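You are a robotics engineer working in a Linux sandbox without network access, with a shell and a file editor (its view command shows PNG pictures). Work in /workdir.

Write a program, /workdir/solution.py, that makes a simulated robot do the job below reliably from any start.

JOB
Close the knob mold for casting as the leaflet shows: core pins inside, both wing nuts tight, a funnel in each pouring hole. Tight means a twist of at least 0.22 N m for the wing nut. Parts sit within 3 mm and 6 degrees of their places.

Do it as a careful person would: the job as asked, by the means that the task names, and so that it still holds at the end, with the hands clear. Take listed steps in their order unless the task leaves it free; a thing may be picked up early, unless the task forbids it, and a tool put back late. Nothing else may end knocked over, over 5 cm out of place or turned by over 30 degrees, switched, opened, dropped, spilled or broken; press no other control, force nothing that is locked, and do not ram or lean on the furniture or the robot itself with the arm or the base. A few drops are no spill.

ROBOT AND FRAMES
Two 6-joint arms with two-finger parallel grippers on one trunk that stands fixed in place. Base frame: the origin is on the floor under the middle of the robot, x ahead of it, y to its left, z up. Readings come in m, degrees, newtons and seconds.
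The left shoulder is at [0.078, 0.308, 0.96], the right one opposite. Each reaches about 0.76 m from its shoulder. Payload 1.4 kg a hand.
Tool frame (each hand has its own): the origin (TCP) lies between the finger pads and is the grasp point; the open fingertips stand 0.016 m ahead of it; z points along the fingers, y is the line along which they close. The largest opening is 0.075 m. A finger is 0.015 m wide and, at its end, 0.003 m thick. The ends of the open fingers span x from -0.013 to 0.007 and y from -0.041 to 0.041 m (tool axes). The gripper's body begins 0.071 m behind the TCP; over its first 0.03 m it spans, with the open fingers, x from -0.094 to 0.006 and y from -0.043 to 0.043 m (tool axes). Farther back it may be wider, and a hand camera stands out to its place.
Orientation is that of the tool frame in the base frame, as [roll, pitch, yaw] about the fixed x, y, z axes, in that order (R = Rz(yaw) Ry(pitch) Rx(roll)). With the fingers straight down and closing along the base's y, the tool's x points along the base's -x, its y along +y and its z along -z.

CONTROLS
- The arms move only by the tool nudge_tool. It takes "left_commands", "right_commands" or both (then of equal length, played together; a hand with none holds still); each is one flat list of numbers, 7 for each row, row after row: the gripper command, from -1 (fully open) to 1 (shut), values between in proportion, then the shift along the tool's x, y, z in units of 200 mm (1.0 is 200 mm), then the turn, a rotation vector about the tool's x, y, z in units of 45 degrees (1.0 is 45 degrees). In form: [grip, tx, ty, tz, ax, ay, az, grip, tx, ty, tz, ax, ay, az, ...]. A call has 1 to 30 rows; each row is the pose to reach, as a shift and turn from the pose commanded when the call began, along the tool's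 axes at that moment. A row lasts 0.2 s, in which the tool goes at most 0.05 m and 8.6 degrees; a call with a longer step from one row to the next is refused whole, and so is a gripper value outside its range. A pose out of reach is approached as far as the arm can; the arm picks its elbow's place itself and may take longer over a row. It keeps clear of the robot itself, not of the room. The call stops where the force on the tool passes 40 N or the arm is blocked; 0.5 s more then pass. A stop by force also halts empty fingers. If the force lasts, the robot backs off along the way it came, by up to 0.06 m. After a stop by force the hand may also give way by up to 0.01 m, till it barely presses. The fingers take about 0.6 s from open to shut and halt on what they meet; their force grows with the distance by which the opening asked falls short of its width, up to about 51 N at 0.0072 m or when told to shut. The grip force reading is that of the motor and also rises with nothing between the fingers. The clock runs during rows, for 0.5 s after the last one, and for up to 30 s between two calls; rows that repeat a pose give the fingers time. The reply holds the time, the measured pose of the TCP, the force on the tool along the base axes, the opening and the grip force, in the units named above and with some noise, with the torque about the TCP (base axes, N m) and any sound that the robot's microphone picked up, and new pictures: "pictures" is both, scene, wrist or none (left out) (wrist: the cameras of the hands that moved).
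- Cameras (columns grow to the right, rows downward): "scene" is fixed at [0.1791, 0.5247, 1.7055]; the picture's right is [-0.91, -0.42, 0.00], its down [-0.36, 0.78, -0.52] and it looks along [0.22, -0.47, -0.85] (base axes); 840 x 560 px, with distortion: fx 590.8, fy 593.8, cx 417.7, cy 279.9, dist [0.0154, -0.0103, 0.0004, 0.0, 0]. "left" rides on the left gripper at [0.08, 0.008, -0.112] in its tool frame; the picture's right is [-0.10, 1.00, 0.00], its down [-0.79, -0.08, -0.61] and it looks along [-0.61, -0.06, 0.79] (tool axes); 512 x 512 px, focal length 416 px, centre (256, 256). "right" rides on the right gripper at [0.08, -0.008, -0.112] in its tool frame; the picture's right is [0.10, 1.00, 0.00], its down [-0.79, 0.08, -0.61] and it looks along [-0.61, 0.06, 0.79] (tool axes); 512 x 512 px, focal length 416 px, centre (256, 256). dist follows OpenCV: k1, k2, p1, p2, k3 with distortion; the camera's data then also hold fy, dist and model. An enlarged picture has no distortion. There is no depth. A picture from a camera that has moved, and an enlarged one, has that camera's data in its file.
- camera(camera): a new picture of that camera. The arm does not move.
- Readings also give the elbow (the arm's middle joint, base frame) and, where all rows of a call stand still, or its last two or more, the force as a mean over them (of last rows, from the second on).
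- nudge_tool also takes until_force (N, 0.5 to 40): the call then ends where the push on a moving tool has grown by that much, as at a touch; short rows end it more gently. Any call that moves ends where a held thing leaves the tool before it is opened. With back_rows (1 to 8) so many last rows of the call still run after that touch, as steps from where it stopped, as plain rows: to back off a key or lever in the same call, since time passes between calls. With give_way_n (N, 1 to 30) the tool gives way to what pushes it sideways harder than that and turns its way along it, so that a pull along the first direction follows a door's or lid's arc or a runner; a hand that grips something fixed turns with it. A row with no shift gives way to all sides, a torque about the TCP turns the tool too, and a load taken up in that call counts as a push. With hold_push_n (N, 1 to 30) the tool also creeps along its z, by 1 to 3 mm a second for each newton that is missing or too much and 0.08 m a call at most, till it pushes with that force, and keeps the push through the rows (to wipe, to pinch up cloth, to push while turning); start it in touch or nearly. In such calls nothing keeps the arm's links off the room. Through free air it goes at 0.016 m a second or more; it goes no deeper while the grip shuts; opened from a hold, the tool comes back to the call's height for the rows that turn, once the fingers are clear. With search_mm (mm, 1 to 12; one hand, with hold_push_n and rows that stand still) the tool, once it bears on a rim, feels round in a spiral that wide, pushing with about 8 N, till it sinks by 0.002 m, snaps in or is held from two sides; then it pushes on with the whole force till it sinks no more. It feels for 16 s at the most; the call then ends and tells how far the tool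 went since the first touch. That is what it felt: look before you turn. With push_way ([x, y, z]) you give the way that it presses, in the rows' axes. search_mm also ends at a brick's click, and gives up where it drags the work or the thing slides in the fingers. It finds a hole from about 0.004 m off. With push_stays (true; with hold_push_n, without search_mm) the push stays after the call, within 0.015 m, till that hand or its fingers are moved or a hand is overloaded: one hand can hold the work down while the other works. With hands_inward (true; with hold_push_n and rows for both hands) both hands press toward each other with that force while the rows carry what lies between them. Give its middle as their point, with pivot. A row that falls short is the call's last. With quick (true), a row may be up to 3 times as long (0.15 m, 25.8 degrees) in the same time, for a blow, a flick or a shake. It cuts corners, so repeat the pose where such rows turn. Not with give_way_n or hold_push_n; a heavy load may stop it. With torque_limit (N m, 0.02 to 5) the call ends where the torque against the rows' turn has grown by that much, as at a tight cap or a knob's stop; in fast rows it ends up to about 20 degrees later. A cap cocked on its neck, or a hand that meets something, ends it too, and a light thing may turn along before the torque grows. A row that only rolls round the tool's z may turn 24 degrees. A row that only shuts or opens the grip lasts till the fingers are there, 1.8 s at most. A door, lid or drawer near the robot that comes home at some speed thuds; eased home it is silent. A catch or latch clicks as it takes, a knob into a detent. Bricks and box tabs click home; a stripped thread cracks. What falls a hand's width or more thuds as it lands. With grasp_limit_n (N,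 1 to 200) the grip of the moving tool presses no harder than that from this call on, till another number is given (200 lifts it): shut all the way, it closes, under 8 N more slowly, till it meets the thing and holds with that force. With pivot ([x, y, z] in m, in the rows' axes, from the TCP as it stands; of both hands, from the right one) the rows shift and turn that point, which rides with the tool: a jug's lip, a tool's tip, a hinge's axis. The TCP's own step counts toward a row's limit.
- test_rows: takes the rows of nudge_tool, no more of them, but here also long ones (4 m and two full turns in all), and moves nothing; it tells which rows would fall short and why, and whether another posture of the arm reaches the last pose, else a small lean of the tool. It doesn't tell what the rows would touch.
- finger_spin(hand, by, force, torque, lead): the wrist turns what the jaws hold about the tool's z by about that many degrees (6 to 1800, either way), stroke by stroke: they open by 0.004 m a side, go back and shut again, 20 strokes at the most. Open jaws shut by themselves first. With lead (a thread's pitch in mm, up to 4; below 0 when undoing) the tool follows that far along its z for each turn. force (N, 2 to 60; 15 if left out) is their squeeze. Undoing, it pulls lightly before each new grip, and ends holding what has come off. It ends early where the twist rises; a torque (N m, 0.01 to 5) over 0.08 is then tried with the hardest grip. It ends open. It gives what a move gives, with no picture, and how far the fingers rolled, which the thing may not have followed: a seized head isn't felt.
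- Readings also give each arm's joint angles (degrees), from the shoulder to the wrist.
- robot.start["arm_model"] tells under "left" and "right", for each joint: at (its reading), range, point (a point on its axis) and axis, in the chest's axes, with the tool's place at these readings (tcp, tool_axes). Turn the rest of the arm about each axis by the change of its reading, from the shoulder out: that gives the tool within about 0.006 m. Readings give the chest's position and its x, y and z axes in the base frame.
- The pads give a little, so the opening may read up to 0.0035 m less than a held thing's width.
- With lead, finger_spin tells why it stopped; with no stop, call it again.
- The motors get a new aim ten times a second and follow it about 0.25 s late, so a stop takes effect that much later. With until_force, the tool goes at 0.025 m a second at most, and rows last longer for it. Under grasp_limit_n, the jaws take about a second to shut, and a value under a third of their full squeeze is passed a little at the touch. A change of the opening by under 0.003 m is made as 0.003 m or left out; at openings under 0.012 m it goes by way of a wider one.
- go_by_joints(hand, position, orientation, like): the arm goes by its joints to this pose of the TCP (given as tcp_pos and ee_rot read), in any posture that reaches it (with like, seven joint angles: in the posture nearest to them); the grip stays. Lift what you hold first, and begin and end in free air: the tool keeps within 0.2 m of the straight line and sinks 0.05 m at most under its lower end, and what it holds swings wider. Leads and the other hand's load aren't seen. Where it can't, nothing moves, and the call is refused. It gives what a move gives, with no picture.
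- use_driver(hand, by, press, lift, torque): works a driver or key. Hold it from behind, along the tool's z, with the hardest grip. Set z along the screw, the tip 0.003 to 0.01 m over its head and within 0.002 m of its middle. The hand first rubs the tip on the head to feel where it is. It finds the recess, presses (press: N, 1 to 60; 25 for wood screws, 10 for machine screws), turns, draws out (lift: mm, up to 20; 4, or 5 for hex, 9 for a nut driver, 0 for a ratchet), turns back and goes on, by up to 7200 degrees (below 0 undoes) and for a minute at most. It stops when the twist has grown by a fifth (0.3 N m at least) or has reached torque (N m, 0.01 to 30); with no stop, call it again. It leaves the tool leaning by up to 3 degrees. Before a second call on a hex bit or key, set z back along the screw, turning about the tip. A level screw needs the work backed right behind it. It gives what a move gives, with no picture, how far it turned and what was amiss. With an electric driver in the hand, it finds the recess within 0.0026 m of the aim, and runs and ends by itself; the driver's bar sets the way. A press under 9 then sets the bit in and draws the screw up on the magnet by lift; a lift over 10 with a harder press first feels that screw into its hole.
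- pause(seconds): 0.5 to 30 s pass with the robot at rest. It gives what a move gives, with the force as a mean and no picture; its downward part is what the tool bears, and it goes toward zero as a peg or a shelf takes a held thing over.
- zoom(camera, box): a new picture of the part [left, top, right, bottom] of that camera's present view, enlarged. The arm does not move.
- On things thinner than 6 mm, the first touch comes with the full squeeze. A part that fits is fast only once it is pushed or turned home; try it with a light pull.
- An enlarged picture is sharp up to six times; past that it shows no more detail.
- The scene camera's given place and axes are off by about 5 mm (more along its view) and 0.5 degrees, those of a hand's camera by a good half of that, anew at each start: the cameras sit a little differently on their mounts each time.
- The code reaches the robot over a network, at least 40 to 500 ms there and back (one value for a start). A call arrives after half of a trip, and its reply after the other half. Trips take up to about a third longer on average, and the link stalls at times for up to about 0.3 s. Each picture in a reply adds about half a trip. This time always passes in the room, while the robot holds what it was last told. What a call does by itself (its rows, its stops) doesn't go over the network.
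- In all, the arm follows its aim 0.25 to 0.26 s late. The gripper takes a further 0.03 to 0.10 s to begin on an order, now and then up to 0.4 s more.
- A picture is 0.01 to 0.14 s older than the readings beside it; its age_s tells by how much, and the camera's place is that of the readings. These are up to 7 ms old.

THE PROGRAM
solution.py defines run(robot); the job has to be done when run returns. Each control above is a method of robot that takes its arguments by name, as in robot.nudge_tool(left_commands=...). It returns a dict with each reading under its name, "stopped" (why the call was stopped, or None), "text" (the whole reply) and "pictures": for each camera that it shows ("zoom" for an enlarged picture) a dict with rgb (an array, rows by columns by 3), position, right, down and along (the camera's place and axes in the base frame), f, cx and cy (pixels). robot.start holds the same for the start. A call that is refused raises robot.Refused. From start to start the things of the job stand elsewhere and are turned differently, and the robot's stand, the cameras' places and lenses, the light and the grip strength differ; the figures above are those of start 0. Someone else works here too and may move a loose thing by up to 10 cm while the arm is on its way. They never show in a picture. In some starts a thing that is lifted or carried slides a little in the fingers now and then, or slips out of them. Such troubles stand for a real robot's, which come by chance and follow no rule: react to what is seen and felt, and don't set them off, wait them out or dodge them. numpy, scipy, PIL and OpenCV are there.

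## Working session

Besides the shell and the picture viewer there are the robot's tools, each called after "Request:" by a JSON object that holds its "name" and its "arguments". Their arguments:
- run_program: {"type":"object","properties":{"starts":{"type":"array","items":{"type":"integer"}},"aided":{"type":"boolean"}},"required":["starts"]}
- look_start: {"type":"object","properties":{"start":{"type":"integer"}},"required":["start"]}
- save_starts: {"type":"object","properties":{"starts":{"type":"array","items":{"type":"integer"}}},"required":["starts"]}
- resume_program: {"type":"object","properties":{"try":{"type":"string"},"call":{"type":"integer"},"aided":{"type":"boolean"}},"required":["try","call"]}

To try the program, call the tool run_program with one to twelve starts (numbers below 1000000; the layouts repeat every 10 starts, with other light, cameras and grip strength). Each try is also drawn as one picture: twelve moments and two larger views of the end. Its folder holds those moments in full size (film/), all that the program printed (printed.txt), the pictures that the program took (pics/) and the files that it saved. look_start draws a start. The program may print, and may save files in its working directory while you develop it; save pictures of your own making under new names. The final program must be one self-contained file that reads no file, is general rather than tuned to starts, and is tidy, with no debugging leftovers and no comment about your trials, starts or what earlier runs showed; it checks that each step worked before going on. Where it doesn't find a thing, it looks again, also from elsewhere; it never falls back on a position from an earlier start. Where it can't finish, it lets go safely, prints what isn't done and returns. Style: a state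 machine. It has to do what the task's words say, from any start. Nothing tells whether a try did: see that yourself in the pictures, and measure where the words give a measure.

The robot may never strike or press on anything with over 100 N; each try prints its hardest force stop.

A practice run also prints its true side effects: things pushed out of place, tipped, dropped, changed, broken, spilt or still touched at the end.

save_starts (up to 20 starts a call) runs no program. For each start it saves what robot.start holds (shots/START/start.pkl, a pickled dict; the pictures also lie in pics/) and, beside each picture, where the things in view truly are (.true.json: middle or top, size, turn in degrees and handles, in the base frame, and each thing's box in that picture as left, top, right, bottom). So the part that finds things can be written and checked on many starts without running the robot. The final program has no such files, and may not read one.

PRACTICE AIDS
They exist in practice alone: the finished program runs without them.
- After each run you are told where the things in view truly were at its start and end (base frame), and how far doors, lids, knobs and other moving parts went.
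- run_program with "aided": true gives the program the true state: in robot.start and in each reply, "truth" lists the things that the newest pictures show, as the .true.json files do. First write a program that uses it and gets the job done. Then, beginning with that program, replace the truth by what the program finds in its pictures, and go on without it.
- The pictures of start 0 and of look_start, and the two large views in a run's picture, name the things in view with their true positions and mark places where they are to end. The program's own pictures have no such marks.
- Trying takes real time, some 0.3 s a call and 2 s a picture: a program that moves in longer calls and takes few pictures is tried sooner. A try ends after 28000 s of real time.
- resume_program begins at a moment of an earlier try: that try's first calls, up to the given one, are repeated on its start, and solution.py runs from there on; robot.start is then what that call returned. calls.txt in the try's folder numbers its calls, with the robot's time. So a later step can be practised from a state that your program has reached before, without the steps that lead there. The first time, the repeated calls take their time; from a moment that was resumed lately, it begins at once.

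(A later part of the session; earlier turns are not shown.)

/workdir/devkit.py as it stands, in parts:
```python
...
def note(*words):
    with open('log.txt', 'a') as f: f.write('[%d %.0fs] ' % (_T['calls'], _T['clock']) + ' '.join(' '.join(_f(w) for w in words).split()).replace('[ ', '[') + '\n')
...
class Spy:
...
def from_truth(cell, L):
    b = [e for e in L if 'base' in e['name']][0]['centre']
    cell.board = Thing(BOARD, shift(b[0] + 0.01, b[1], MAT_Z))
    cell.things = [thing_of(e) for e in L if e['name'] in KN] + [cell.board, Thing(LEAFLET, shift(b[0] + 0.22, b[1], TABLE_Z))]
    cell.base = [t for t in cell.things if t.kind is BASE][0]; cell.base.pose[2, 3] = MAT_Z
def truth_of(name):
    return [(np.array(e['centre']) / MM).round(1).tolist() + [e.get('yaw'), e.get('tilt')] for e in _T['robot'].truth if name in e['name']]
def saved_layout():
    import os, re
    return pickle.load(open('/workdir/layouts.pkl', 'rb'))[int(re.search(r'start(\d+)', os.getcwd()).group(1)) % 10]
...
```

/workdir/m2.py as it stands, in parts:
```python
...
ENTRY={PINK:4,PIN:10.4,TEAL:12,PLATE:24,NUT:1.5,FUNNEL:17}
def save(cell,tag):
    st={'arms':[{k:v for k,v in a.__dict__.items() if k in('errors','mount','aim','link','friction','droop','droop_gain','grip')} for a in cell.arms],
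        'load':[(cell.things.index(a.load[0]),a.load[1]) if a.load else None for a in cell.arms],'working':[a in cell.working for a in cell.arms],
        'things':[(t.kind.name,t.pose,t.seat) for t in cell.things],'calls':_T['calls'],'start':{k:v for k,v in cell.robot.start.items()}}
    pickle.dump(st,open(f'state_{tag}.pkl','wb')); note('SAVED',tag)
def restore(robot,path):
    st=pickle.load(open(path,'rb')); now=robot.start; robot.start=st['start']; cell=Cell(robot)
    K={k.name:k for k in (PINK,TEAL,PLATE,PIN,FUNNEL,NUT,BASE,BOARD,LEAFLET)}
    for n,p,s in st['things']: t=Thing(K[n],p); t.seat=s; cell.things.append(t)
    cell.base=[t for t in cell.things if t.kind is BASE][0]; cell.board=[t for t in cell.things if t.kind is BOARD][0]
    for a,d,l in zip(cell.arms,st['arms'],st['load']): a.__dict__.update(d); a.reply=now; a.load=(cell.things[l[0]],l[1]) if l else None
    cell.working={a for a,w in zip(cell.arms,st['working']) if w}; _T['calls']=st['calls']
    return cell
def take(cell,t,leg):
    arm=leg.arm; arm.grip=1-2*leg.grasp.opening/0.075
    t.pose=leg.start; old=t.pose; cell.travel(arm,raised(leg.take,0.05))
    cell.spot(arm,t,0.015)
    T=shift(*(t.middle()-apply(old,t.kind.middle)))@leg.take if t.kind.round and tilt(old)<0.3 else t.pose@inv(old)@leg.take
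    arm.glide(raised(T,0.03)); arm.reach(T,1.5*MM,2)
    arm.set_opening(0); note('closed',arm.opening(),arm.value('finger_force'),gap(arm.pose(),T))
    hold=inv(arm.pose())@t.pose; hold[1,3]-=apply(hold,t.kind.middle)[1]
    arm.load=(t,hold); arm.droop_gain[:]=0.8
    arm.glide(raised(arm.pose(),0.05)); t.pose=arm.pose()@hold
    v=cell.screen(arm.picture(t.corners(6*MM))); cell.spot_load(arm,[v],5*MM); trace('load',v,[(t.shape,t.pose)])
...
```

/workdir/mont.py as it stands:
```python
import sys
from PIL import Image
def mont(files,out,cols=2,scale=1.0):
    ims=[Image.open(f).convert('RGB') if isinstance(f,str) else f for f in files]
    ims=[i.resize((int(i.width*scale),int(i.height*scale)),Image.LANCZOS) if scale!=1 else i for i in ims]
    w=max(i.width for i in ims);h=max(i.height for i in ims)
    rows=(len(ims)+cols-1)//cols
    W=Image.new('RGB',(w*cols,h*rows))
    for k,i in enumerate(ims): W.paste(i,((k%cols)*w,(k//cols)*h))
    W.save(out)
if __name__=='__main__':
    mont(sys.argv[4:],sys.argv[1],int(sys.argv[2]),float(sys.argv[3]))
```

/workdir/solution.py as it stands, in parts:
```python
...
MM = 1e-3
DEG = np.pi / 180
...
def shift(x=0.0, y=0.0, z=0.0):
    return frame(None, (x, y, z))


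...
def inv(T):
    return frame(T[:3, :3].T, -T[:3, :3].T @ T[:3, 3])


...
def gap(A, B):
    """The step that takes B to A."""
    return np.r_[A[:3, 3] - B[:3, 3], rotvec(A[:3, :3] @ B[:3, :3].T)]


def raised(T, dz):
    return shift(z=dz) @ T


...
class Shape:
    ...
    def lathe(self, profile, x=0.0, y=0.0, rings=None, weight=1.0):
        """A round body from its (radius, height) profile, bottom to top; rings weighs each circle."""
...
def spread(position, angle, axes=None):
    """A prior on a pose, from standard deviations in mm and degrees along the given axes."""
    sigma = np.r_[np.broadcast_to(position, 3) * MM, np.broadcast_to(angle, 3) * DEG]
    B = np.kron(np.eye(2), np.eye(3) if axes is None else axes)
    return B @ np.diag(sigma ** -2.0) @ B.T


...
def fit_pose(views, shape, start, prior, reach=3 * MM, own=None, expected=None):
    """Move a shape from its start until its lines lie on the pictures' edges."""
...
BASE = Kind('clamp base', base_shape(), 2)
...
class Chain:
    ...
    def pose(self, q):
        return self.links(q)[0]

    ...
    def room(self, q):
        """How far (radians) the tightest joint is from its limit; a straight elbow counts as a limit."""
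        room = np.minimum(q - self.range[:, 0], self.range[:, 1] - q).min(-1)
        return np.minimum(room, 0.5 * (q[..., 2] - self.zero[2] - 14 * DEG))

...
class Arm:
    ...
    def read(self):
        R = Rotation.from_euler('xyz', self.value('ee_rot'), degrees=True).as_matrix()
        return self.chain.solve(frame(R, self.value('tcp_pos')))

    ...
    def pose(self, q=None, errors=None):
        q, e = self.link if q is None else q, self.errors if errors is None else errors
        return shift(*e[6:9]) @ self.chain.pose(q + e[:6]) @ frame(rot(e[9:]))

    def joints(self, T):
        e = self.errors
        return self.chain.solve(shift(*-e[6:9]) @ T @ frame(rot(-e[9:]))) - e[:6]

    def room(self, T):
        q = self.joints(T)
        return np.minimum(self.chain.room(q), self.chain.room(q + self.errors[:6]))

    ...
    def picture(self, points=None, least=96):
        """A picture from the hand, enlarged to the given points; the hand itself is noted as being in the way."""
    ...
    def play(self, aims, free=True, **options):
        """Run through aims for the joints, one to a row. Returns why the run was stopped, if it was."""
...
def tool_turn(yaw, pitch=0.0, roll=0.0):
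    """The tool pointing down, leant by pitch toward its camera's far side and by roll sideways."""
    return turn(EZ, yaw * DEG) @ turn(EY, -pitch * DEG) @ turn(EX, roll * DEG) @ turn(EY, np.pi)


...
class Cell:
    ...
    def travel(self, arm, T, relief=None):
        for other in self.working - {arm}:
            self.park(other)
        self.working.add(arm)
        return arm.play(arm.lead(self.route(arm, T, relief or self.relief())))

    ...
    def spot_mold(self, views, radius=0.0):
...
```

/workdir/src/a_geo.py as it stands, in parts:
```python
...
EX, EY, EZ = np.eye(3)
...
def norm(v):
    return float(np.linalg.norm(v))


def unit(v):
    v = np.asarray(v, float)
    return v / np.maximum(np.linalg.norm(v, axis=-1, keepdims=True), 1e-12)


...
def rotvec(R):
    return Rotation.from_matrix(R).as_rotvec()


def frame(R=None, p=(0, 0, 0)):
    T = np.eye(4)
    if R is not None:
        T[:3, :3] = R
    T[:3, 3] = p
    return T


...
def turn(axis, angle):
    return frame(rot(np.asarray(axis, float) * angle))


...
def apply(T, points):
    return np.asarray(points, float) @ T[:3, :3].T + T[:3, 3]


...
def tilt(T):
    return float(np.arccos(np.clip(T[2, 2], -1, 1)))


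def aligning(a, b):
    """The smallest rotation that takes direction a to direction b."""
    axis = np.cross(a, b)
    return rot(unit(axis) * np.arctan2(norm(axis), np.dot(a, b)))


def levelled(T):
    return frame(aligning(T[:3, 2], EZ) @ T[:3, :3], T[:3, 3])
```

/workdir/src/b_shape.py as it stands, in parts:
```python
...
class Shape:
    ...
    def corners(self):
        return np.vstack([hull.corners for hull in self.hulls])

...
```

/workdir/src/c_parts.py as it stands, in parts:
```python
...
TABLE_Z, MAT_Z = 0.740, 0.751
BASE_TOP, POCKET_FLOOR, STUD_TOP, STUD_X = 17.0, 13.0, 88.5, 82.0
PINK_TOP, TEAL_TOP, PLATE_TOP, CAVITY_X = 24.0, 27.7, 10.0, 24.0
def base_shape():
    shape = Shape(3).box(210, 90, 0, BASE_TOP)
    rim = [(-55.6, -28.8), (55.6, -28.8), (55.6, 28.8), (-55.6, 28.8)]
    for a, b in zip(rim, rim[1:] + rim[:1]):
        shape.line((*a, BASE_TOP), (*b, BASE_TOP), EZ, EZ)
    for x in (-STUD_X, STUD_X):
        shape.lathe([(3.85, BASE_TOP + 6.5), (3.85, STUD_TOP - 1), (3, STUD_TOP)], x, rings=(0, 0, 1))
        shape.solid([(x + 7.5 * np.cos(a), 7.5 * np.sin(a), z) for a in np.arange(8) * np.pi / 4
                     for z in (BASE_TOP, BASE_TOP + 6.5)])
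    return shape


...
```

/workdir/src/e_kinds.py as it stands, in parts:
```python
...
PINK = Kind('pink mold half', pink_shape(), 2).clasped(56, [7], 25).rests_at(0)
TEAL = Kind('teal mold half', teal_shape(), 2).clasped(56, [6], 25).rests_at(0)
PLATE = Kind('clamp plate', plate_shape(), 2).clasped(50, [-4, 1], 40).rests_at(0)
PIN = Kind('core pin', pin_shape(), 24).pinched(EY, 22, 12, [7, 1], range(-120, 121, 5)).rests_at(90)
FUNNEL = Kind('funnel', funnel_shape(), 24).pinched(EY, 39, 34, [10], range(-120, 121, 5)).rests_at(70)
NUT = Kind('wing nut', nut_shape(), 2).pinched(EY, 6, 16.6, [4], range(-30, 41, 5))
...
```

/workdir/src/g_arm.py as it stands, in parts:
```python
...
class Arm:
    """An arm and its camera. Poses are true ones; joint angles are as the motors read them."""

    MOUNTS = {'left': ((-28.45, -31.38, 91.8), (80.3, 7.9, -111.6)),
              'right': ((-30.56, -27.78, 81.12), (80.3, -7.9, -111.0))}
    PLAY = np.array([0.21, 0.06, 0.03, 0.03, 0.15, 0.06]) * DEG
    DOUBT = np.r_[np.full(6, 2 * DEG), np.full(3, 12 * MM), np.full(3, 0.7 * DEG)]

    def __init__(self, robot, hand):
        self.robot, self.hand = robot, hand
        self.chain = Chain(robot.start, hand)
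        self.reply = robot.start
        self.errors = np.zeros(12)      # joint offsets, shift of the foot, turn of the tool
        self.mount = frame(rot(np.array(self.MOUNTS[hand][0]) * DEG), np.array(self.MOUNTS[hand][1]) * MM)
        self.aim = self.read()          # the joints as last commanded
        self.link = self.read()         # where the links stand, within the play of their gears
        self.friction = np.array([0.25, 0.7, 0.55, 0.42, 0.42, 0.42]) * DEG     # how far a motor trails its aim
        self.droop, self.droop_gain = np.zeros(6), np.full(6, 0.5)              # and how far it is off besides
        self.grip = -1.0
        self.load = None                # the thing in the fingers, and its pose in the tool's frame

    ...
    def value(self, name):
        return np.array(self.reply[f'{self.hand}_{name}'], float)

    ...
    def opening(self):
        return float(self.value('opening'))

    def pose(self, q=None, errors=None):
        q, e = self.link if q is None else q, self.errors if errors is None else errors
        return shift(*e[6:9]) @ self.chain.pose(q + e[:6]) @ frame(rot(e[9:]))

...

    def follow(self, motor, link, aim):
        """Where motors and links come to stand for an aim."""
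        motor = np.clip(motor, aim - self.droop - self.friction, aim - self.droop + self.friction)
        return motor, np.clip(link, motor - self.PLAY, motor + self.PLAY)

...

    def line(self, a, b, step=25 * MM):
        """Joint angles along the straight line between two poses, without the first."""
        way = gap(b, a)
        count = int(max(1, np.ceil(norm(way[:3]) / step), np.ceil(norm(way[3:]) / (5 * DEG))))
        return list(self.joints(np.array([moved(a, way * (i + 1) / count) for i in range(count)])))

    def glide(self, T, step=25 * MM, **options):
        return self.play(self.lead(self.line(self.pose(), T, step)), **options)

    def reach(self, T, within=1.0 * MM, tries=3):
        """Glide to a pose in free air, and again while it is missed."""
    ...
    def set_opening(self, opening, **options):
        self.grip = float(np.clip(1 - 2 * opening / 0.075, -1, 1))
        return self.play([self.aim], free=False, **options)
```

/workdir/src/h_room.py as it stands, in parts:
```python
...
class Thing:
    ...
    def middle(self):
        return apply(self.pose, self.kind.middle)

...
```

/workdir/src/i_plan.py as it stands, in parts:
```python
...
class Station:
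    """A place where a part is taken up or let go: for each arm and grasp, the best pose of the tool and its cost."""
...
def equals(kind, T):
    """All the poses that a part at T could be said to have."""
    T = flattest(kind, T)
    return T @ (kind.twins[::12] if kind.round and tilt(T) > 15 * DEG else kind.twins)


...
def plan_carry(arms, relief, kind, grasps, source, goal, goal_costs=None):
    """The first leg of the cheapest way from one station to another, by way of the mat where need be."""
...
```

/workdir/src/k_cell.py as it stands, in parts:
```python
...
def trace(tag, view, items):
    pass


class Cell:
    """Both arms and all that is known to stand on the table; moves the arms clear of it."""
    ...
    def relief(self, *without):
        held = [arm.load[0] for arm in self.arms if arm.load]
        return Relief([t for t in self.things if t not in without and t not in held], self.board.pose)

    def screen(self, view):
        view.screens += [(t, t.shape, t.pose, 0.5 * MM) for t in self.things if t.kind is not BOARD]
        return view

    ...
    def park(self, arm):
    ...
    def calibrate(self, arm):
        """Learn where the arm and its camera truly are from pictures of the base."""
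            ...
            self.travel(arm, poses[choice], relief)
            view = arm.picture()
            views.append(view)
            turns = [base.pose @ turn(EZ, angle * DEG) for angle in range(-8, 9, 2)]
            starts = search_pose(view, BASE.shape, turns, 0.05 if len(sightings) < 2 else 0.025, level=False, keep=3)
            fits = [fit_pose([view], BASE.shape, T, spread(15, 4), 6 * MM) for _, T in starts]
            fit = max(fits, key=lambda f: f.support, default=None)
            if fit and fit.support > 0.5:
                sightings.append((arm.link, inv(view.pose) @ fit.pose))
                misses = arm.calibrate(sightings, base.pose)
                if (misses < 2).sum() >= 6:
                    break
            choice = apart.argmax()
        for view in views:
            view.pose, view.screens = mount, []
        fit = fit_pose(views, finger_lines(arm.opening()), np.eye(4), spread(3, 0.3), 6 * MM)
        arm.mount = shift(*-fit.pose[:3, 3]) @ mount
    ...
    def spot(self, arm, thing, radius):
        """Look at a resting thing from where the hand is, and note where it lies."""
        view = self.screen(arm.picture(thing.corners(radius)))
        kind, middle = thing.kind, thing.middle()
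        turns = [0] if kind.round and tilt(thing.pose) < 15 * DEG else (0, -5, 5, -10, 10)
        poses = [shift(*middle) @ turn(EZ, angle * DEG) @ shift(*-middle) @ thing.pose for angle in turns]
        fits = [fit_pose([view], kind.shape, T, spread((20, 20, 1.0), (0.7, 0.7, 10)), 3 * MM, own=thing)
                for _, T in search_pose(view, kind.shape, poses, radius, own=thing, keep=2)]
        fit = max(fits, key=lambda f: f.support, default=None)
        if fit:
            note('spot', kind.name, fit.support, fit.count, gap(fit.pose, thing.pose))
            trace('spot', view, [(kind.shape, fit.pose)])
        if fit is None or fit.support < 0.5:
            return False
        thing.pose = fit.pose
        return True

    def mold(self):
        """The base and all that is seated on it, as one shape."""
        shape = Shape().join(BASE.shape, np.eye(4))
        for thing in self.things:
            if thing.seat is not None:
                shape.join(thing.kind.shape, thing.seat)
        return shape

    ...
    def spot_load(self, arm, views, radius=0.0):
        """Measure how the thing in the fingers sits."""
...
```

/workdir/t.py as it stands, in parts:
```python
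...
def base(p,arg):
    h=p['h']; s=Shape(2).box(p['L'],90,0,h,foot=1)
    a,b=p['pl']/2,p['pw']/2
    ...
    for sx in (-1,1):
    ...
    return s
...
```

View /workdir/v/a.png

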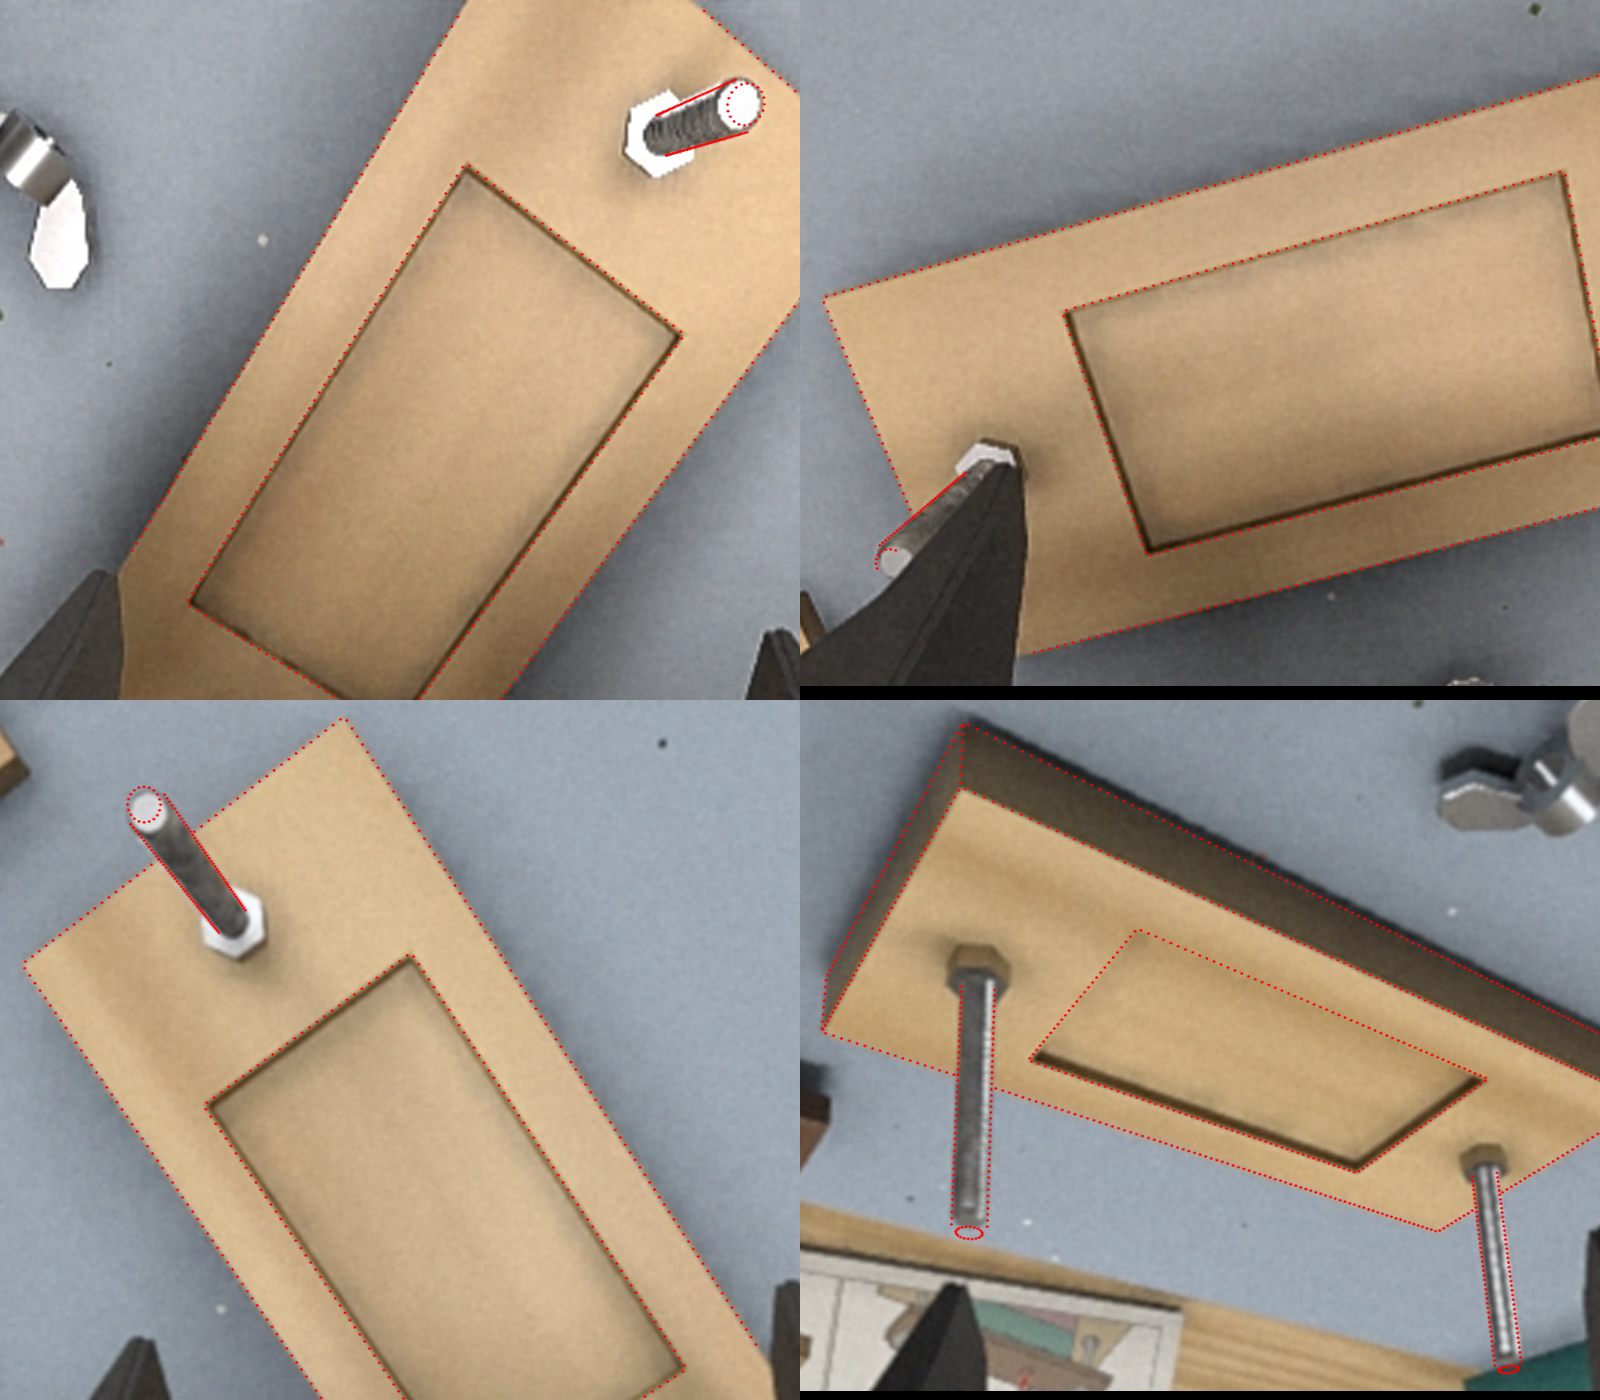

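```bash
cd /workdir && python3 - <<'E'
import re
s=open('src/c_parts.py').read()
s=s.replace("17.0, 13.0, 88.5, 82.0","18.0, 15.0, 88.0, 82.0").replace("rim = [(-55.6, -28.8), (55.6, -28.8), (55.6, 28.8), (-55.6, 28.8)]","rim = [(-56, -29), (56, -29), (56, 29), (-56, 29)]")
s=s.replace("shape.lathe([(3.85, BASE_TOP + 6.5), (3.85, STUD_TOP - 1), (3, STUD_TOP)], x, rings=(0, 0, 1))","shape.lathe([(3.8, BASE_TOP + 6.5), (3.8, STUD_TOP - 1), (3.1, STUD_TOP)], x, rings=(0, 0, 1))")
open('src/c_parts.py','w').write(s)
m=open('m2.py').read()
open('mlib.py','w').write(m[m.index('def save('):m.index('def take(')])
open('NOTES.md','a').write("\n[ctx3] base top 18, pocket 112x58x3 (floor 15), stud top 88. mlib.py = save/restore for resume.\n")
E
cat > mk.sh <<'E'
#!/bin/bash
cd /workdir && cat src/[a-y]_*.py devkit.py mlib.py "$@" > solution.py && python3 -c "import solution"
E
cat > m3.py <<'E'
def run(robot):
    robot=Spy(robot); cell=restore(robot,'/workdir/runs/012_start17/state_cal.pkl')
    rng=np.random.default_rng(1); B=cell.base.pose; data=[]
    for arm,T0 in ((cell.arms[0],shift(*B[:3,3])@shift(-0.02,0,0.15)@tool_turn(0,0)),(cell.arms[1],shift(*B[:3,3])@shift(0.0,0,0.15)@tool_turn(-60,10))):
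        note(arm.hand,'room',arm.room(T0)/DEG)
        cell.travel(arm,T0); v=arm.picture(); cell.spot_mold([v],0.015); B=cell.base.pose
        q0=arm.joints(T0); dq=q0-arm.joints(raised(T0,0.02)); s=np.where(np.abs(dq)>0.3*DEG,np.sign(dq),1); note('dq',dq/DEG+1e-9*0)
        def prof(name,q):
            up=q-dq
            if name=='vert': return [up-dq,up-dq,up,q]
            if name=='all3': return [up-2*DEG*s]*2+[q-(dq+2*DEG*s)*f for f in (2/3,1/3,0)]
            if name=='all6': return [up-2*DEG*s]*2+[q-(dq+2*DEG*s)*f for f in (5/6,4/6,3/6,2/6,1/6,0)]
            if name=='two': return [up-2*DEG*s]*2+[up-DEG*s,up,q-dq/2,q]
            if name=='step': return [up-2*DEG*s]*3+[q]
        for name in ('all3','all6','two','step'):
            E=[]
            for i in range(7):
                T=shift(*rng.uniform(-1.5,1.5,3)*MM)@T0; q=arm.joints(T)
                arm.play(prof(name,q),free=False); arm.link=arm.read()
                v=arm.picture(); f=fit_pose([v],BASE.shape,B,spread(10,3),4*MM)
                true=B@inv(f.pose)@arm.pose()
                E.append(np.r_[gap(arm.pose(),T),gap(true,T),gap(true,arm.pose()),arm.read()-q])
            E=np.array(E)[1:]; data.append((arm.hand,name,E))
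            note(name,'read sd',E[:,:6].std(0),'true sd',E[:,6:12].std(0),'true-read sd',E[:,12:18].std(0),'mean',E[:,6:12].mean(0),'q sd',(E[:,18:].std(0)/DEG).round(2).tolist(),'q',(E[:,18:].mean(0)/DEG).round(2).tolist())
    pickle.dump(data,open('e.pkl','wb'))
E
./mk.sh m3.py
```

```text
(no output)
```

Request:
{"name": "resume_program", "arguments": {"try": "012_start17", "call": 32, "aided": true}}

```text
start 17: the program ran to its end; ended at 235 s after 117 calls; force stops 0; side effects: none; picture: runs/013_start17/film.png
truly, at the start (base frame, m): pink mold half middle [0.245, 0.315, 0.765], turned 51.0 degrees; teal mold half middle [0.507, 0.372, 0.765], turned -13.0 degrees; clamp plate middle [0.485, -0.105, 0.766], turned -90.0 degrees; core pin middle [0.417, 0.311, 0.766], turned -25.0 degrees; small funnel middle [0.387, -0.221, 0.773], turned -106.0 degrees; core pin middle [0.242, 0.13, 0.766], turned -57.0 degrees; small funnel middle [0.216, 0.028, 0.762], turned 160.0 degrees; wing nut middle [0.304, -0.131, 0.759], turned -162.0 degrees; wing nut middle [0.271, 0.084, 0.759], turned -11.0 degrees; clamp base middle [0.375, 0.085, 0.795], turned -90.0 degrees; mold project board middle [0.385, 0.085, 0.755], turned -90.0 degrees; mold leaflet middle [0.691, -0.016, 0.873], turned -82.0 degrees; green t-shirt middle [0.565, -0.424, 0.775], its own corners (two of the hem, then the upper outer ends) [[0.522, -0.424, 0.745], [0.565, -0.44, 0.745], [0.614, -0.504, 0.745], [0.554, -0.318, 0.747]], the middle of its top edge [0.615, -0.399, 0.745], 20% lying open
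truly, at the end (base frame, m): pink mold half middle [0.245, 0.315, 0.765], turned 51.0 degrees; teal mold half middle [0.507, 0.372, 0.765], turned -13.0 degrees; clamp plate middle [0.485, -0.105, 0.766], turned -90.0 degrees; core pin middle [0.417, 0.311, 0.766], turned -25.0 degrees; core pin middle [0.242, 0.13, 0.766], turned -57.0 degrees; small funnel middle [0.216, 0.028, 0.762], turned 160.0 degrees; wing nut middle [0.304, -0.131, 0.759], turned -162.0 degrees; wing nut middle [0.271, 0.084, 0.759], turned -11.0 degrees; clamp base middle [0.375, 0.085, 0.795], turned -90.0 degrees; mold project board middle [0.385, 0.085, 0.755], turned -90.0 degrees; mold leaflet middle [0.691, -0.016, 0.873], turned -82.0 degrees; purple t-shirt middle [0.575, 0.594, 0.775], its own corners (two of the hem, then the upper outer ends) [[0.618, 0.594, 0.745], [0.575, 0.61, 0.745], [0.526, 0.674, 0.745], [0.586, 0.488, 0.747]], the middle of its top edge [0.525, 0.569, 0.745], 20% lying open; shirt basket middle [0.57, 0.59, 0.765], turned -90.0 degrees
```

```bash
cd /workdir && cat runs/013_start17/log.txt
```

```text
[32 0s] left room 23.2
[34 102s] dq [0. 0.75 3.51 -4.26 0. 0. ]
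[48 117s] all3 read sd [0.5 1. 1. 0.2 0.1 0.1] true sd [0.5 1. 1. 0.1 0.1 0.1] true-read sd [0.1 0.1 0.2 0.1 0. 0. ] mean [0.6 0.8 6.4 -0.9 -0.3 0. ] q sd [0.13, 0.31, 0.3, 0.22, 0.13, 0.17] q [-0.25, -0.95, -0.14, 0.21, -0.52, -0.47]
[62 135s] all6 read sd [0.7 0.8 1. 0.1 0.2 0.1] true sd [0.7 0.8 1. 0.1 0.2 0.1] true-read sd [0.1 0.1 0.1 0. 0. 0. ] mean [1.2 0.9 5.7 -0.8 -0.1 0.1] q sd [0.14, 0.27, 0.33, 0.34, 0.1, 0.13] q [-0.33, -0.62, -0.39, 0.35, -0.53, -0.45]
[76 151s] two read sd [0.2 0.4 0.6 0.1 0.1 0.1] true sd [0.1 0.5 0.7 0.1 0.1 0.1] true-read sd [0.1 0.2 0.2 0. 0. 0. ] mean [-0.4 0.9 5.9 -0.6 -0.4 -0. ] q sd [0.08, 0.13, 0.23, 0.24, 0.12, 0.09] q [-0.1, -1.03, 0.06, 0.18, -0.27, -0.34]
[90 163s] step read sd [1.5 1.5 3.2 0.1 0.1 0.1] true sd [1.5 1.5 3.2 0.1 0.1 0.1] true-read sd [0.1 0. 0.2 0. 0. 0. ] mean [2.2 0.2 7.4 -0.9 -0.6 0.1] q sd [0.16, 0.38, 0.87, 0.66, 0.04, 0.17] q [-0.23, -0.85, -0.55, 0.24, -0.35, -0.35]
[90 163s] right room -10.1
[92 173s] <nudge_tool> {} right hand out of reach, approached as far as the arm can: row 23 (row 23: joint 4 at its end (1 is at the shoulder); short by 0.018 m and 5.0 degrees)
[93 173s] dq [0. 2.04 0. -2.04 0. 0. ]
[107 188s] all3 read sd [0.8 1.5 1.1 0.2 0.1 0.1] true sd [0.9 1.4 1.2 0.2 0.3 0.1] true-read sd [0.6 0.3 0.2 0. 0.1 0.1] mean [11. 6.4 3.7 4.2 -3.2 0. ] q sd [0.11, 0.6, 0.94, 0.38, 0.09, 0.17] q [-0.33, -6.12, 11.3, -10.49, -0.39, -0.56]
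[121 206s] all6 read sd [1. 0.6 1. 0.2 0.2 0.1] true sd [0.8 0.6 1. 0.2 0.3 0.1] true-read sd [0.3 0.2 0.2 0. 0.1 0. ] mean [10.8 7. 5.4 4.3 -3.3 0.1] q sd [0.06, 0.5, 0.97, 0.39, 0.11, 0.13] q [-0.26, -6.09, 10.88, -10.29, -0.43, -0.62]
[135 222s] two read sd [0.9 1.5 0.3 0.2 0.1 0.1] true sd [0.7 1.4 0.5 0.1 0.2 0.1] true-read sd [0.3 0.1 0.2 0.1 0.2 0. ] mean [9.9 6.2 3.7 4.1 -3.1 0. ] q sd [0.12, 0.35, 0.59, 0.34, 0.13, 0.18] q [-0.23, -6.12, 11.3, -10.37, -0.41, -0.51]
[144 231s] <nudge_tool> {} right hand out of reach, approached as far as the arm can: row 2 (row 2: joint 4 at its end (1 is at the shoulder); short by 0.012 m and 1.0 degrees)
[149 235s] step read sd [2.1 5. 12. 0.9 0.2 0.1] true sd [2.6 4.9 11.9 0.9 0.3 0.2] true-read sd [0.8 0.7 0.3 0.1 0.2 0.1] mean [11.9 1.2 16.7 5.2 -3.2 -0.1] q sd [0.53, 2.47, 2.15, 0.62, 0.72, 0.53] q [-1.02, -8.53, 12.99, -10.68, -0.96, -1.14]
```

```bash
cd /workdir && python3 - <<'E'
s=open('src/g_arm.py').read()
s=s.replace("    PLAY = np.array([0.21, 0.06, 0.03, 0.03, 0.15, 0.06]) * DEG\n","    SWING = np.array([1.3, 2.0, 1.8, 1.8, 1.8, 1.8]) * DEG       # enough to take up a joint's friction and play\n")
s=s.replace("        self.link = self.read()         # where the links stand, within the play of their gears\n","")
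s=s.replace("q, e = self.link if q is None else q,","q, e = self.read() if q is None else q,")
a=s.index("    def follow("); b=s.index("    def line(")
s=s[:a]+'''    def follow(self, motor, aim):
        """Where the motors come to stand for an aim."""
        return np.clip(motor, aim - self.droop - self.friction, aim - self.droop + self.friction)

    def send(self, steps, **options):
        """One call, with a row for each step (a pose in the frame of the tool as last commanded)."""
        rows = [(self.grip, *(step[:3, 3] / 0.2), *(rotvec(step[:3, :3]) / (45 * DEG))) for step in steps]
        self.reply = self.robot.nudge_tool(**{f'{self.hand}_commands': np.ravel(rows).tolist()}, **options)
        return self.reply['stopped']

    def play(self, aims, free=True, **options):
        """Run through aims for the joints, one to a row. Returns why the run was stopped, if it was."""
        rows, last = [], self.aim
        pace = 3 if options.get('quick') else 1
        for q in aims:
            way = gap(self.chain.pose(q), self.chain.pose(last)) / pace
            count = int(max(1, np.ceil(norm(way[:3]) / 0.045), np.ceil(norm(way[3:]) / (8 * DEG))))
            rows += [last + (q - last) * (i + 1) / count for i in range(count)]
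            last = q
        motor, side = self.read(), np.zeros(6)
        for first in range(0, len(rows), 30):
            back = inv(self.chain.pose(self.aim))
            stopped = self.send([back @ self.chain.pose(q) for q in rows[first:first + 30]], **options)
            if stopped or 'out of reach' in self.reply['text']:
                self.lost_track()
                return stopped or 'out of reach'
            for self.aim in rows[first:first + 30]:
                before, motor = motor, self.follow(motor, self.aim)
                side = np.where(motor != before, np.sign(motor - before), side)
        if free:
            miss = np.abs(side) * (motor - self.read())
            self.droop += self.droop_gain * miss
            self.friction = np.clip(self.friction + 0.12 * side * miss * (self.droop_gain < 0.3), 0.1 * DEG, 1.5 * DEG)
            self.droop_gain = np.where(side != 0, np.maximum(0.55 * self.droop_gain, 0.2), self.droop_gain)
        return None

    def lost_track(self):
        self.aim = self.read()
        self.droop_gain = np.full(6, 0.9)

    def resume(self):
        """Tell the arm to stand where it is, after a control that chose its own aims."""
        self.reply = self.robot.go_by_joints(hand=self.hand, position=self.value('tcp_pos').tolist(),
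                                             orientation=self.value('ee_rot').tolist(),
                                             like=self.value('joint angles').tolist())
        self.lost_track()

    def lead(self, path):
        """The aims that take the joints along a path, in spite of their friction."""
        motor, aim, aims = self.read(), self.aim, []
        for q in path:
            aim = np.where(np.abs(q - motor) > 0.04 * DEG, q + self.droop + np.sign(q - motor) * self.friction, aim)
            motor = self.follow(motor, aim)
            aims.append(aim)
        return aims

    def sides(self, T):
        """The way that each joint turns on the way down to a pose; idle ones turn so as to undo each other."""
        q = self.joints(T)
        down, jacobian = q - self.joints(raised(T, 0.02)), self.chain.jacobian(q)
        sides = np.where(down < 0, -1.0, 1.0)
        sides[[0, 4, 5]] = 1, -np.sign(jacobian[:3, 0] @ jacobian[:3, 4]), 1
        return sides

    def stroke(self, T, sides, height=20 * MM, **options):
        """Swing up and come down to a pose, with each joint coming from its side: this repeats closely."""
        q, over = self.joints(T), self.joints(raised(T, height))
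        path = [over - sides * self.SWING] * 2 + [over - sides * self.SWING / 2, over, (over + q) / 2, q]
        rise = self.lead([over]) if self.pose()[2, 3] < T[2, 3] + height / 2 else []
        return self.play(rise + [p + self.droop + sides * self.friction for p in path], **options)

    def way(self, direction):
        """The direction in the rows' axes that takes the tool along a true direction."""
        T = self.pose()
        there = self.chain.pose(self.joints(shift(*(5 * MM * np.asarray(direction))) @ T))
        return unit(apply(inv(self.chain.pose(self.joints(T))), there[:3, 3])).tolist()

'''+s[b:]
open('src/g_arm.py','w').write(s)
s=open('src/k_cell.py').read()
s=s.replace("sightings.append((arm.link,","sightings.append((arm.read(),")
s=s.replace("""        poses = [shift(*middle) @ turn(EZ, angle * DEG) @ shift(*-middle) @ thing.pose for angle in turns]
""","""        if kind is NUT:
            turns = range(0, 360, 10)
        poses = [shift(*middle) @ turn(EZ, angle * DEG) @ shift(*-middle) @ thing.pose for angle in turns]
""")
open('src/k_cell.py','w').write(s)
m=open('mlib.py').read().replace("'link',","")
open('mlib.py','w').write(m)
E
cat > m4lib.py <<'E'
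def seats(k):
    z=POCKET_FLOOR
    S={PINK:[(0,z)],PIN:[(-24,z+7),(24,z+7)],TEAL:[(0,z+24)],PLATE:[(0,z+52)],NUT:[(-82,88),(82,88)],FUNNEL:[(-24,z+45),(24,z+45)]}[k]
    return [shift(x*MM,0,z*MM) for x,z in S]
ENTRY={PINK:3,PIN:10.4,TEAL:5.4,PLATE:21,NUT:0,FUNNEL:17}
def tr(k): return truth_of(k.name.split()[-1] if k is not PINK and k is not TEAL else k.name)
def plan(cell,t,free):
    k=t.kind; rel=cell.relief(t); tw=PIN.twins if k is NUT else k.twins
    goal=Station(cell.arms,rel,k.grasps,[cell.base.pose@S@W for S in free for W in tw],slack=(12 if k is PLATE else 4)*MM)
    leg=plan_carry(cell.arms,rel,k,k.grasps,Station(cell.arms,rel,k.grasps,equals(k,t.pose)),goal)
    if leg: note('=====',k.name,leg.arm.hand,leg.cost,leg.final,'w',leg.grasp.width,'lean take',180-tilt(leg.take)/DEG,'put',180-tilt(leg.put)/DEG,'part tilt',tilt(leg.part)/DEG)
    return leg
def fetch(cell,t,free):
    for i in range(4):
        leg=plan(cell,t,free); arm=leg.arm; arm.grip=1-2*leg.grasp.opening/0.075
        t.pose=leg.start; old=t.pose; cell.travel(arm,raised(leg.take,0.05))
        cell.spot(arm,t,0.015)
        if t.kind.round and tilt(old)<0.3: T=shift(*(t.middle()-apply(old,t.kind.middle)))@leg.take; break
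        t.pose=min(equals(t.kind,t.pose),key=lambda P:norm(gap(P,old)[3:]))
        T=t.pose@inv(old)@leg.take
        if norm(gap(T,leg.take)[3:])<12*DEG: break
    arm.glide(raised(T,0.03)); arm.reach(T,1.5*MM,2)
    arm.set_opening(0); note('closed',arm.opening(),arm.value('finger_force'),gap(arm.pose(),T))
    hold=inv(arm.pose())@t.pose; hold[1,3]-=apply(hold,t.kind.middle)[1]
    arm.load=(t,hold); arm.droop_gain[:]=0.8
    arm.glide(raised(arm.pose(),0.05)); t.pose=arm.pose()@hold
    v=cell.screen(arm.picture(t.corners(6*MM))); cell.spot_load(arm,[v],5*MM); trace('load',v,[(t.shape,t.pose)])
    return leg
def release(cell,arm,spare=0.012):
    t=arm.load[0]; t.pose=arm.pose()@arm.load[1]
    arm.set_opening(min(0.075,arm.opening()+spare)); arm.load=None; t.shape=t.kind.shape; arm.droop_gain[:]=0.8
    arm.glide(raised(arm.pose(),0.045))
def relay(cell,leg):
    arm=leg.arm; t,hold=arm.load; T=leg.part@inv(hold)
    cell.travel(arm,raised(T,0.03)); arm.glide(raised(T,0.008)); arm.glide(raised(T,-0.003),4*MM,free=False); note('relay',gap(arm.pose(),T),arm.value('ft_force'))
    release(cell,arm); 
    if tilt(t.pose)<40*DEG: t.pose=levelled(t.pose); t.pose[2,3]=MAT_Z
    cell.spot(arm,t,0.015); note('truth',tr(t.kind))
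def nearest(kind,T,goal):
    if kind.round or kind is NUT: return frame(aligning(T[:3,2],goal[:3,2])@T[:3,:3],goal[:3,3])
    return min((goal@W for W in kind.twins),key=lambda G:norm(gap(G,T)[3:]))
def look(cell,arm,t,first=False,tag='look'):
    t.pose=arm.pose()@arm.load[1]
    views=[cell.screen(arm.picture())]
    if t.kind not in (PINK,TEAL,PLATE): views.append(cell.screen(arm.picture(t.corners(14*MM))))
    cell.spot_mold(views,0.012 if first else 0); cell.spot_load(arm,views[-1:],4*MM if first else 0)
    trace(tag,views[-1],[(t.shape,t.pose),(cell.mold(),cell.base.pose)])
def hover(cell,arm,t,seat,P,off=(0,0,0)):
    k=t.kind; up=lambda mm:nearest(k,P,cell.base.pose@seat)@shift(z=mm*MM)
    cell.travel(arm,up(ENTRY[k]+25)@inv(arm.load[1])); look(cell,arm,t,True)
    sides=arm.sides(up(ENTRY[k])@inv(arm.load[1])); arm.droop_gain[:]=0.9
    for i in range(5):
        TT=shift(*off)@up(ENTRY[k]+3)@inv(arm.load[1]); arm.stroke(TT,sides); rd=gap(arm.pose(),TT); look(cell,arm,t)
        e=gap(t.pose,shift(*off)@up(ENTRY[k]+3)); note('hover',e,'read',rd[:3]/MM)
        if norm(e[:2])<0.7*MM: break
    return up,sides
def begin(robot):
    robot=Spy(robot); cell=Cell(robot)
    for arm in cell.arms: cell.park(arm)
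    from_truth(cell, saved_layout())
    for arm in cell.arms[::-1]: cell.calibrate(arm)
    save(cell,'cal'); return cell
E
cat > m4.py <<'E'
def run(robot):
    cell=begin(robot); robot=cell.robot
    t=[t for t in cell.things if t.kind is NUT][1]; free=seats(NUT)
    for i in range(4):
        leg=fetch(cell,t,free)
        if leg.final: break
        relay(cell,leg)
    arm=leg.arm; seat=min(free,key=lambda S:norm((cell.base.pose@S)[:3,3]-leg.part[:3,3]))
    up,sides=hover(cell,arm,t,seat,leg.part); save(cell,'hover')
    arm.stroke(up(-5)@inv(arm.load[1]),sides,free=False); look(cell,arm,t); note('down',gap(t.pose,up(0)),arm.value('ft_force'),tr(NUT))
    save(cell,'down')
E
./mk.sh m4lib.py m4.py
```

```text
(no output)
```

Request:
{"name": "run_program", "arguments": {"starts": [27], "aided": true}}

```text
start 27: the program crashed; ended at 159 s after 60 calls; force stops 0; side effects: none; picture: runs/014_start27/film.png
truly, at the start (base frame, m): pink mold half middle [0.245, 0.315, 0.765], turned 51.0 degrees; teal mold half middle [0.507, 0.372, 0.765], turned -13.0 degrees; clamp plate middle [0.485, -0.105, 0.766], turned -90.0 degrees; core pin middle [0.417, 0.311, 0.766], turned -25.0 degrees; small funnel middle [0.387, -0.221, 0.773], turned -106.0 degrees; core pin middle [0.242, 0.13, 0.766], turned -57.0 degrees; small funnel middle [0.216, 0.028, 0.762], turned 160.0 degrees; wing nut middle [0.304, -0.131, 0.759], turned -162.0 degrees; wing nut middle [0.271, 0.084, 0.759], turned -11.0 degrees; clamp base middle [0.375, 0.085, 0.795], turned -90.0 degrees; mold project board middle [0.385, 0.085, 0.755], turned -90.0 degrees; mold leaflet middle [0.691, -0.016, 0.873], turned -82.0 degrees; green t-shirt middle [0.565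, -0.424, 0.775], its own corners (two of the hem, then the upper outer ends) [[0.522, -0.424, 0.745], [0.565, -0.44, 0.745], [0.614, -0.504, 0.745], [0.554, -0.318, 0.747]], the middle of its top edge [0.616, -0.399, 0.745], 20% lying open
truly, at the end (base frame, m): pink mold half middle [0.245, 0.315, 0.765], turned 51.0 degrees; clamp plate middle [0.485, -0.105, 0.766], turned -90.0 degrees; core pin middle [0.417, 0.311, 0.766], turned -25.0 degrees; small funnel middle [0.387, -0.221, 0.773], turned -106.0 degrees; core pin middle [0.242, 0.13, 0.766], turned -57.0 degrees; small funnel middle [0.216, 0.028, 0.762], turned 160.0 degrees; wing nut middle [0.306, -0.131, 0.759], turned -162.0 degrees; wing nut middle [0.456, 0.25, 0.759], turned 180.0 degrees; clamp base middle [0.375, 0.085, 0.795], turned -90.0 degrees; mold project board middle [0.385, 0.085, 0.755], turned -90.0 degrees; mold leaflet middle [0.691, -0.016, 0.873], turned -82.0 degrees; shirt basket middle [0.57, 0.59, 0.765], turned -90.0 degrees; purple t-shirt middle [0.574, 0.594, 0.775], its own corners (two of the hem, then the upper outer ends) [[0.618, 0.594, 0.745], [0.575, 0.61, 0.745], [0.526, 0.674, 0.745], [0.585, 0.488, 0.747]], the middle of its top edge [0.524, 0.57, 0.745], 20% lying open; green t-shirt middle [0.565, -0.424, 0.775], its own corners (two of the hem, then the upper outer ends) [[0.522, -0.424, 0.745], [0.565, -0.44, 0.745], [0.614, -0.504, 0.745], [0.554, -0.318, 0.747]], the middle of its top edge [0.616, -0.399, 0.745], 20% lying open; shirt basket middle [0.57, -0.42, 0.765], turned -90.0 degrees
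Traceback (most recent call last):
  File "solution.py", line 1399, in run
    leg=fetch(cell,t,free)
  File "solution.py", line 1347, in fetch
    leg=plan(cell,t,free); arm=leg.arm; arm.grip=1-2*leg.grasp.opening/0.075
                               ^^^^^^^
AttributeError: 'NoneType' object has no attribute 'arm'
```

```bash
cd /workdir && cut -c1-260 runs/014_start27/log.txt; python3 mont.py v/a.png 3 1.0 runs/014_start27/t*.jpg
```

```text
[1 4s] <nudge_tool> {} head pan, tilt: [13.4, 62.9]
[2 7s] <nudge_tool> {} head pan, tilt: [13.4, 62.9]
[3 13s] <nudge_tool> {} head pan, tilt: [13.4, 62.9]
[5 20s] <nudge_tool> {} head pan, tilt: [13.4, 62.9]
[7 28s] <nudge_tool> {} head pan, tilt: [13.4, 62.9]
[8 30s] <nudge_tool> {} head pan, tilt: [13.4, 62.9]
[10 35s] <nudge_tool> {} head pan, tilt: [13.4, 62.9]
[12 42s] <nudge_tool> {} head pan, tilt: [13.4, 62.9]
[13 44s] <nudge_tool> {} head pan, tilt: [13.4, 62.9]
[15 51s] <nudge_tool> {} head pan, tilt: [13.4, 62.9]
[16 51s] right mount 0.966 [-1.4 -0.5 3. -0.5 0.4 -0.3] [-0.45 0.57 0.36 -2.04 1.32 0.78] [-10.1 2.4 3.4 0.1 0.2 0. ] [0.54 0.44 0.88 0.79 0.44 0.3 ]
[17 60s] <nudge_tool> {} head pan, tilt: [13.4, 62.9]
[18 64s] <nudge_tool> {} head pan, tilt: [13.4, 62.9]
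[20 70s] <nudge_tool> {} head pan, tilt: [13.4, 62.9]
[22 76s] <nudge_tool> {} head pan, tilt: [13.4, 62.9]
[24 84s] <nudge_tool> {} head pan, tilt: [13.4, 62.9]
[25 85s] <nudge_tool> {} head pan, tilt: [13.4, 62.9]
[27 90s] <nudge_tool> {} head pan, tilt: [13.4, 62.9]
[29 95s] <nudge_tool> {} head pan, tilt: [13.4, 62.9]
[31 102s] <nudge_tool> {} head pan, tilt: [13.4, 62.9]
[32 102s] left mount 0.966 [2.1 -0.8 0.6 0.6 0.6 0.6] [0.4 -0.03 0.79 4.61 1.72 -2.65] [20.6 -1.7 -4.3 -0.3 0. -0.1] [2.34 0.99 0.86 0.67 0.54 0.91 0.68]
[32 102s] SAVED cal
[32 102s] ===== wing nut left 15 False w 0.044 lean take 0 put 0 part tilt 90
[33 110s] <nudge_tool> {} head pan, tilt: [13.4, 62.9]
[34 110s] spot wing nut 0.852 239 [-0.3 -2.7 0. 0.4 -0.2 0.4]
[35 112s] <nudge_tool> {} head pan, tilt: [13.4, 62.9]
[36 113s] <nudge_tool> {} head pan, tilt: [13.4, 62.9]
[37 115s] <nudge_tool> {} head pan, tilt: [13.4, 62.9]
[37 115s] closed 0.0425 53.9 [0.3 1. -0.7 0.2 0.1 0.1]
[38 116s] <nudge_tool> {} head pan, tilt: [13.4, 62.9]
[39 116s] load 0.833 207 [1.5 -0.3 0.2 -0.5 0.6 -0.2]
[40 124s] <nudge_tool> {} head pan, tilt: [13.4, 62.9]
[41 129s] <nudge_tool> {} head pan, tilt: [13.4, 62.9]
[42 130s] <nudge_tool> {} head pan, tilt: [13.4, 62.9]
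[43 131s] <nudge_tool> {} head pan, tilt: [13.4, 62.9]
[43 131s] relay [-0.2 1.7 -1.9 0.3 -0.1 0.2] [-0.4 -1.3 2. ]
[44 133s] <nudge_tool> {} head pan, tilt: [13.4, 62.9]
[45 134s] <nudge_tool> {} head pan, tilt: [13.4, 62.9]
[46 134s] spot wing nut 0.365 239 [-3.7 2.7 -0.3 -0.3 0.1 -9.1]
[46 134s] truth [[306.0, -131.0, 759.0, -162.0, 90], [457.0, 253.0, 758.0, -179.0, 117]]
[46 134s] ===== wing nut left 15 False w 0.044 lean take 0.3 put 0 part tilt 90
[47 144s] <nudge_tool> {} head pan, tilt: [13.4, 62.9]
[48 144s] <nudge_tool> {} head pan, tilt: [13.4, 62.9]
[49 144s] spot wing nut 0.414 255 [1.6 2.7 -0.7 -0.3 -0.4 3.1]
[50 146s] <nudge_tool> {} head pan, tilt: [13.4, 62.9]
[51 148s] <nudge_tool> {} head pan, tilt: [13.4, 62.9]
[52 149s] <nudge_tool> {} head pan, tilt: [13.4, 62.9]
[52 149s] closed 0.0425 54.3 [0.6 0.2 -0.9 0. 0.1 -0.2]
[53 151s] <nudge_tool> {} head pan, tilt: [13.4, 62.9]
[55 154s] <nudge_tool> {} head pan, tilt: [13.4, 62.9]
[56 155s] <nudge_tool> {} head pan, tilt: [13.4, 62.9]
[57 156s] <nudge_tool> {} head pan, tilt: [13.4, 62.9]
[57 156s] relay [0.1 -0.2 -0.6 -0.1 -0.2 0.1] [0. 0.1 0.8]
[58 157s] <nudge_tool> {} head pan, tilt: [13.4, 62.9]
[59 158s] <nudge_tool> {} head pan, tilt: [13.4, 62.9]
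[60 158s] spot wing nut 0.702 201 [-1.8 1.1 -1.3 -0.9 0.1 -1.1]
[60 158s] truth [[306.0, -131.0, 759.0, -162.0, 90], [456.0, 250.0, 759.0, 180.0, 90]]
```

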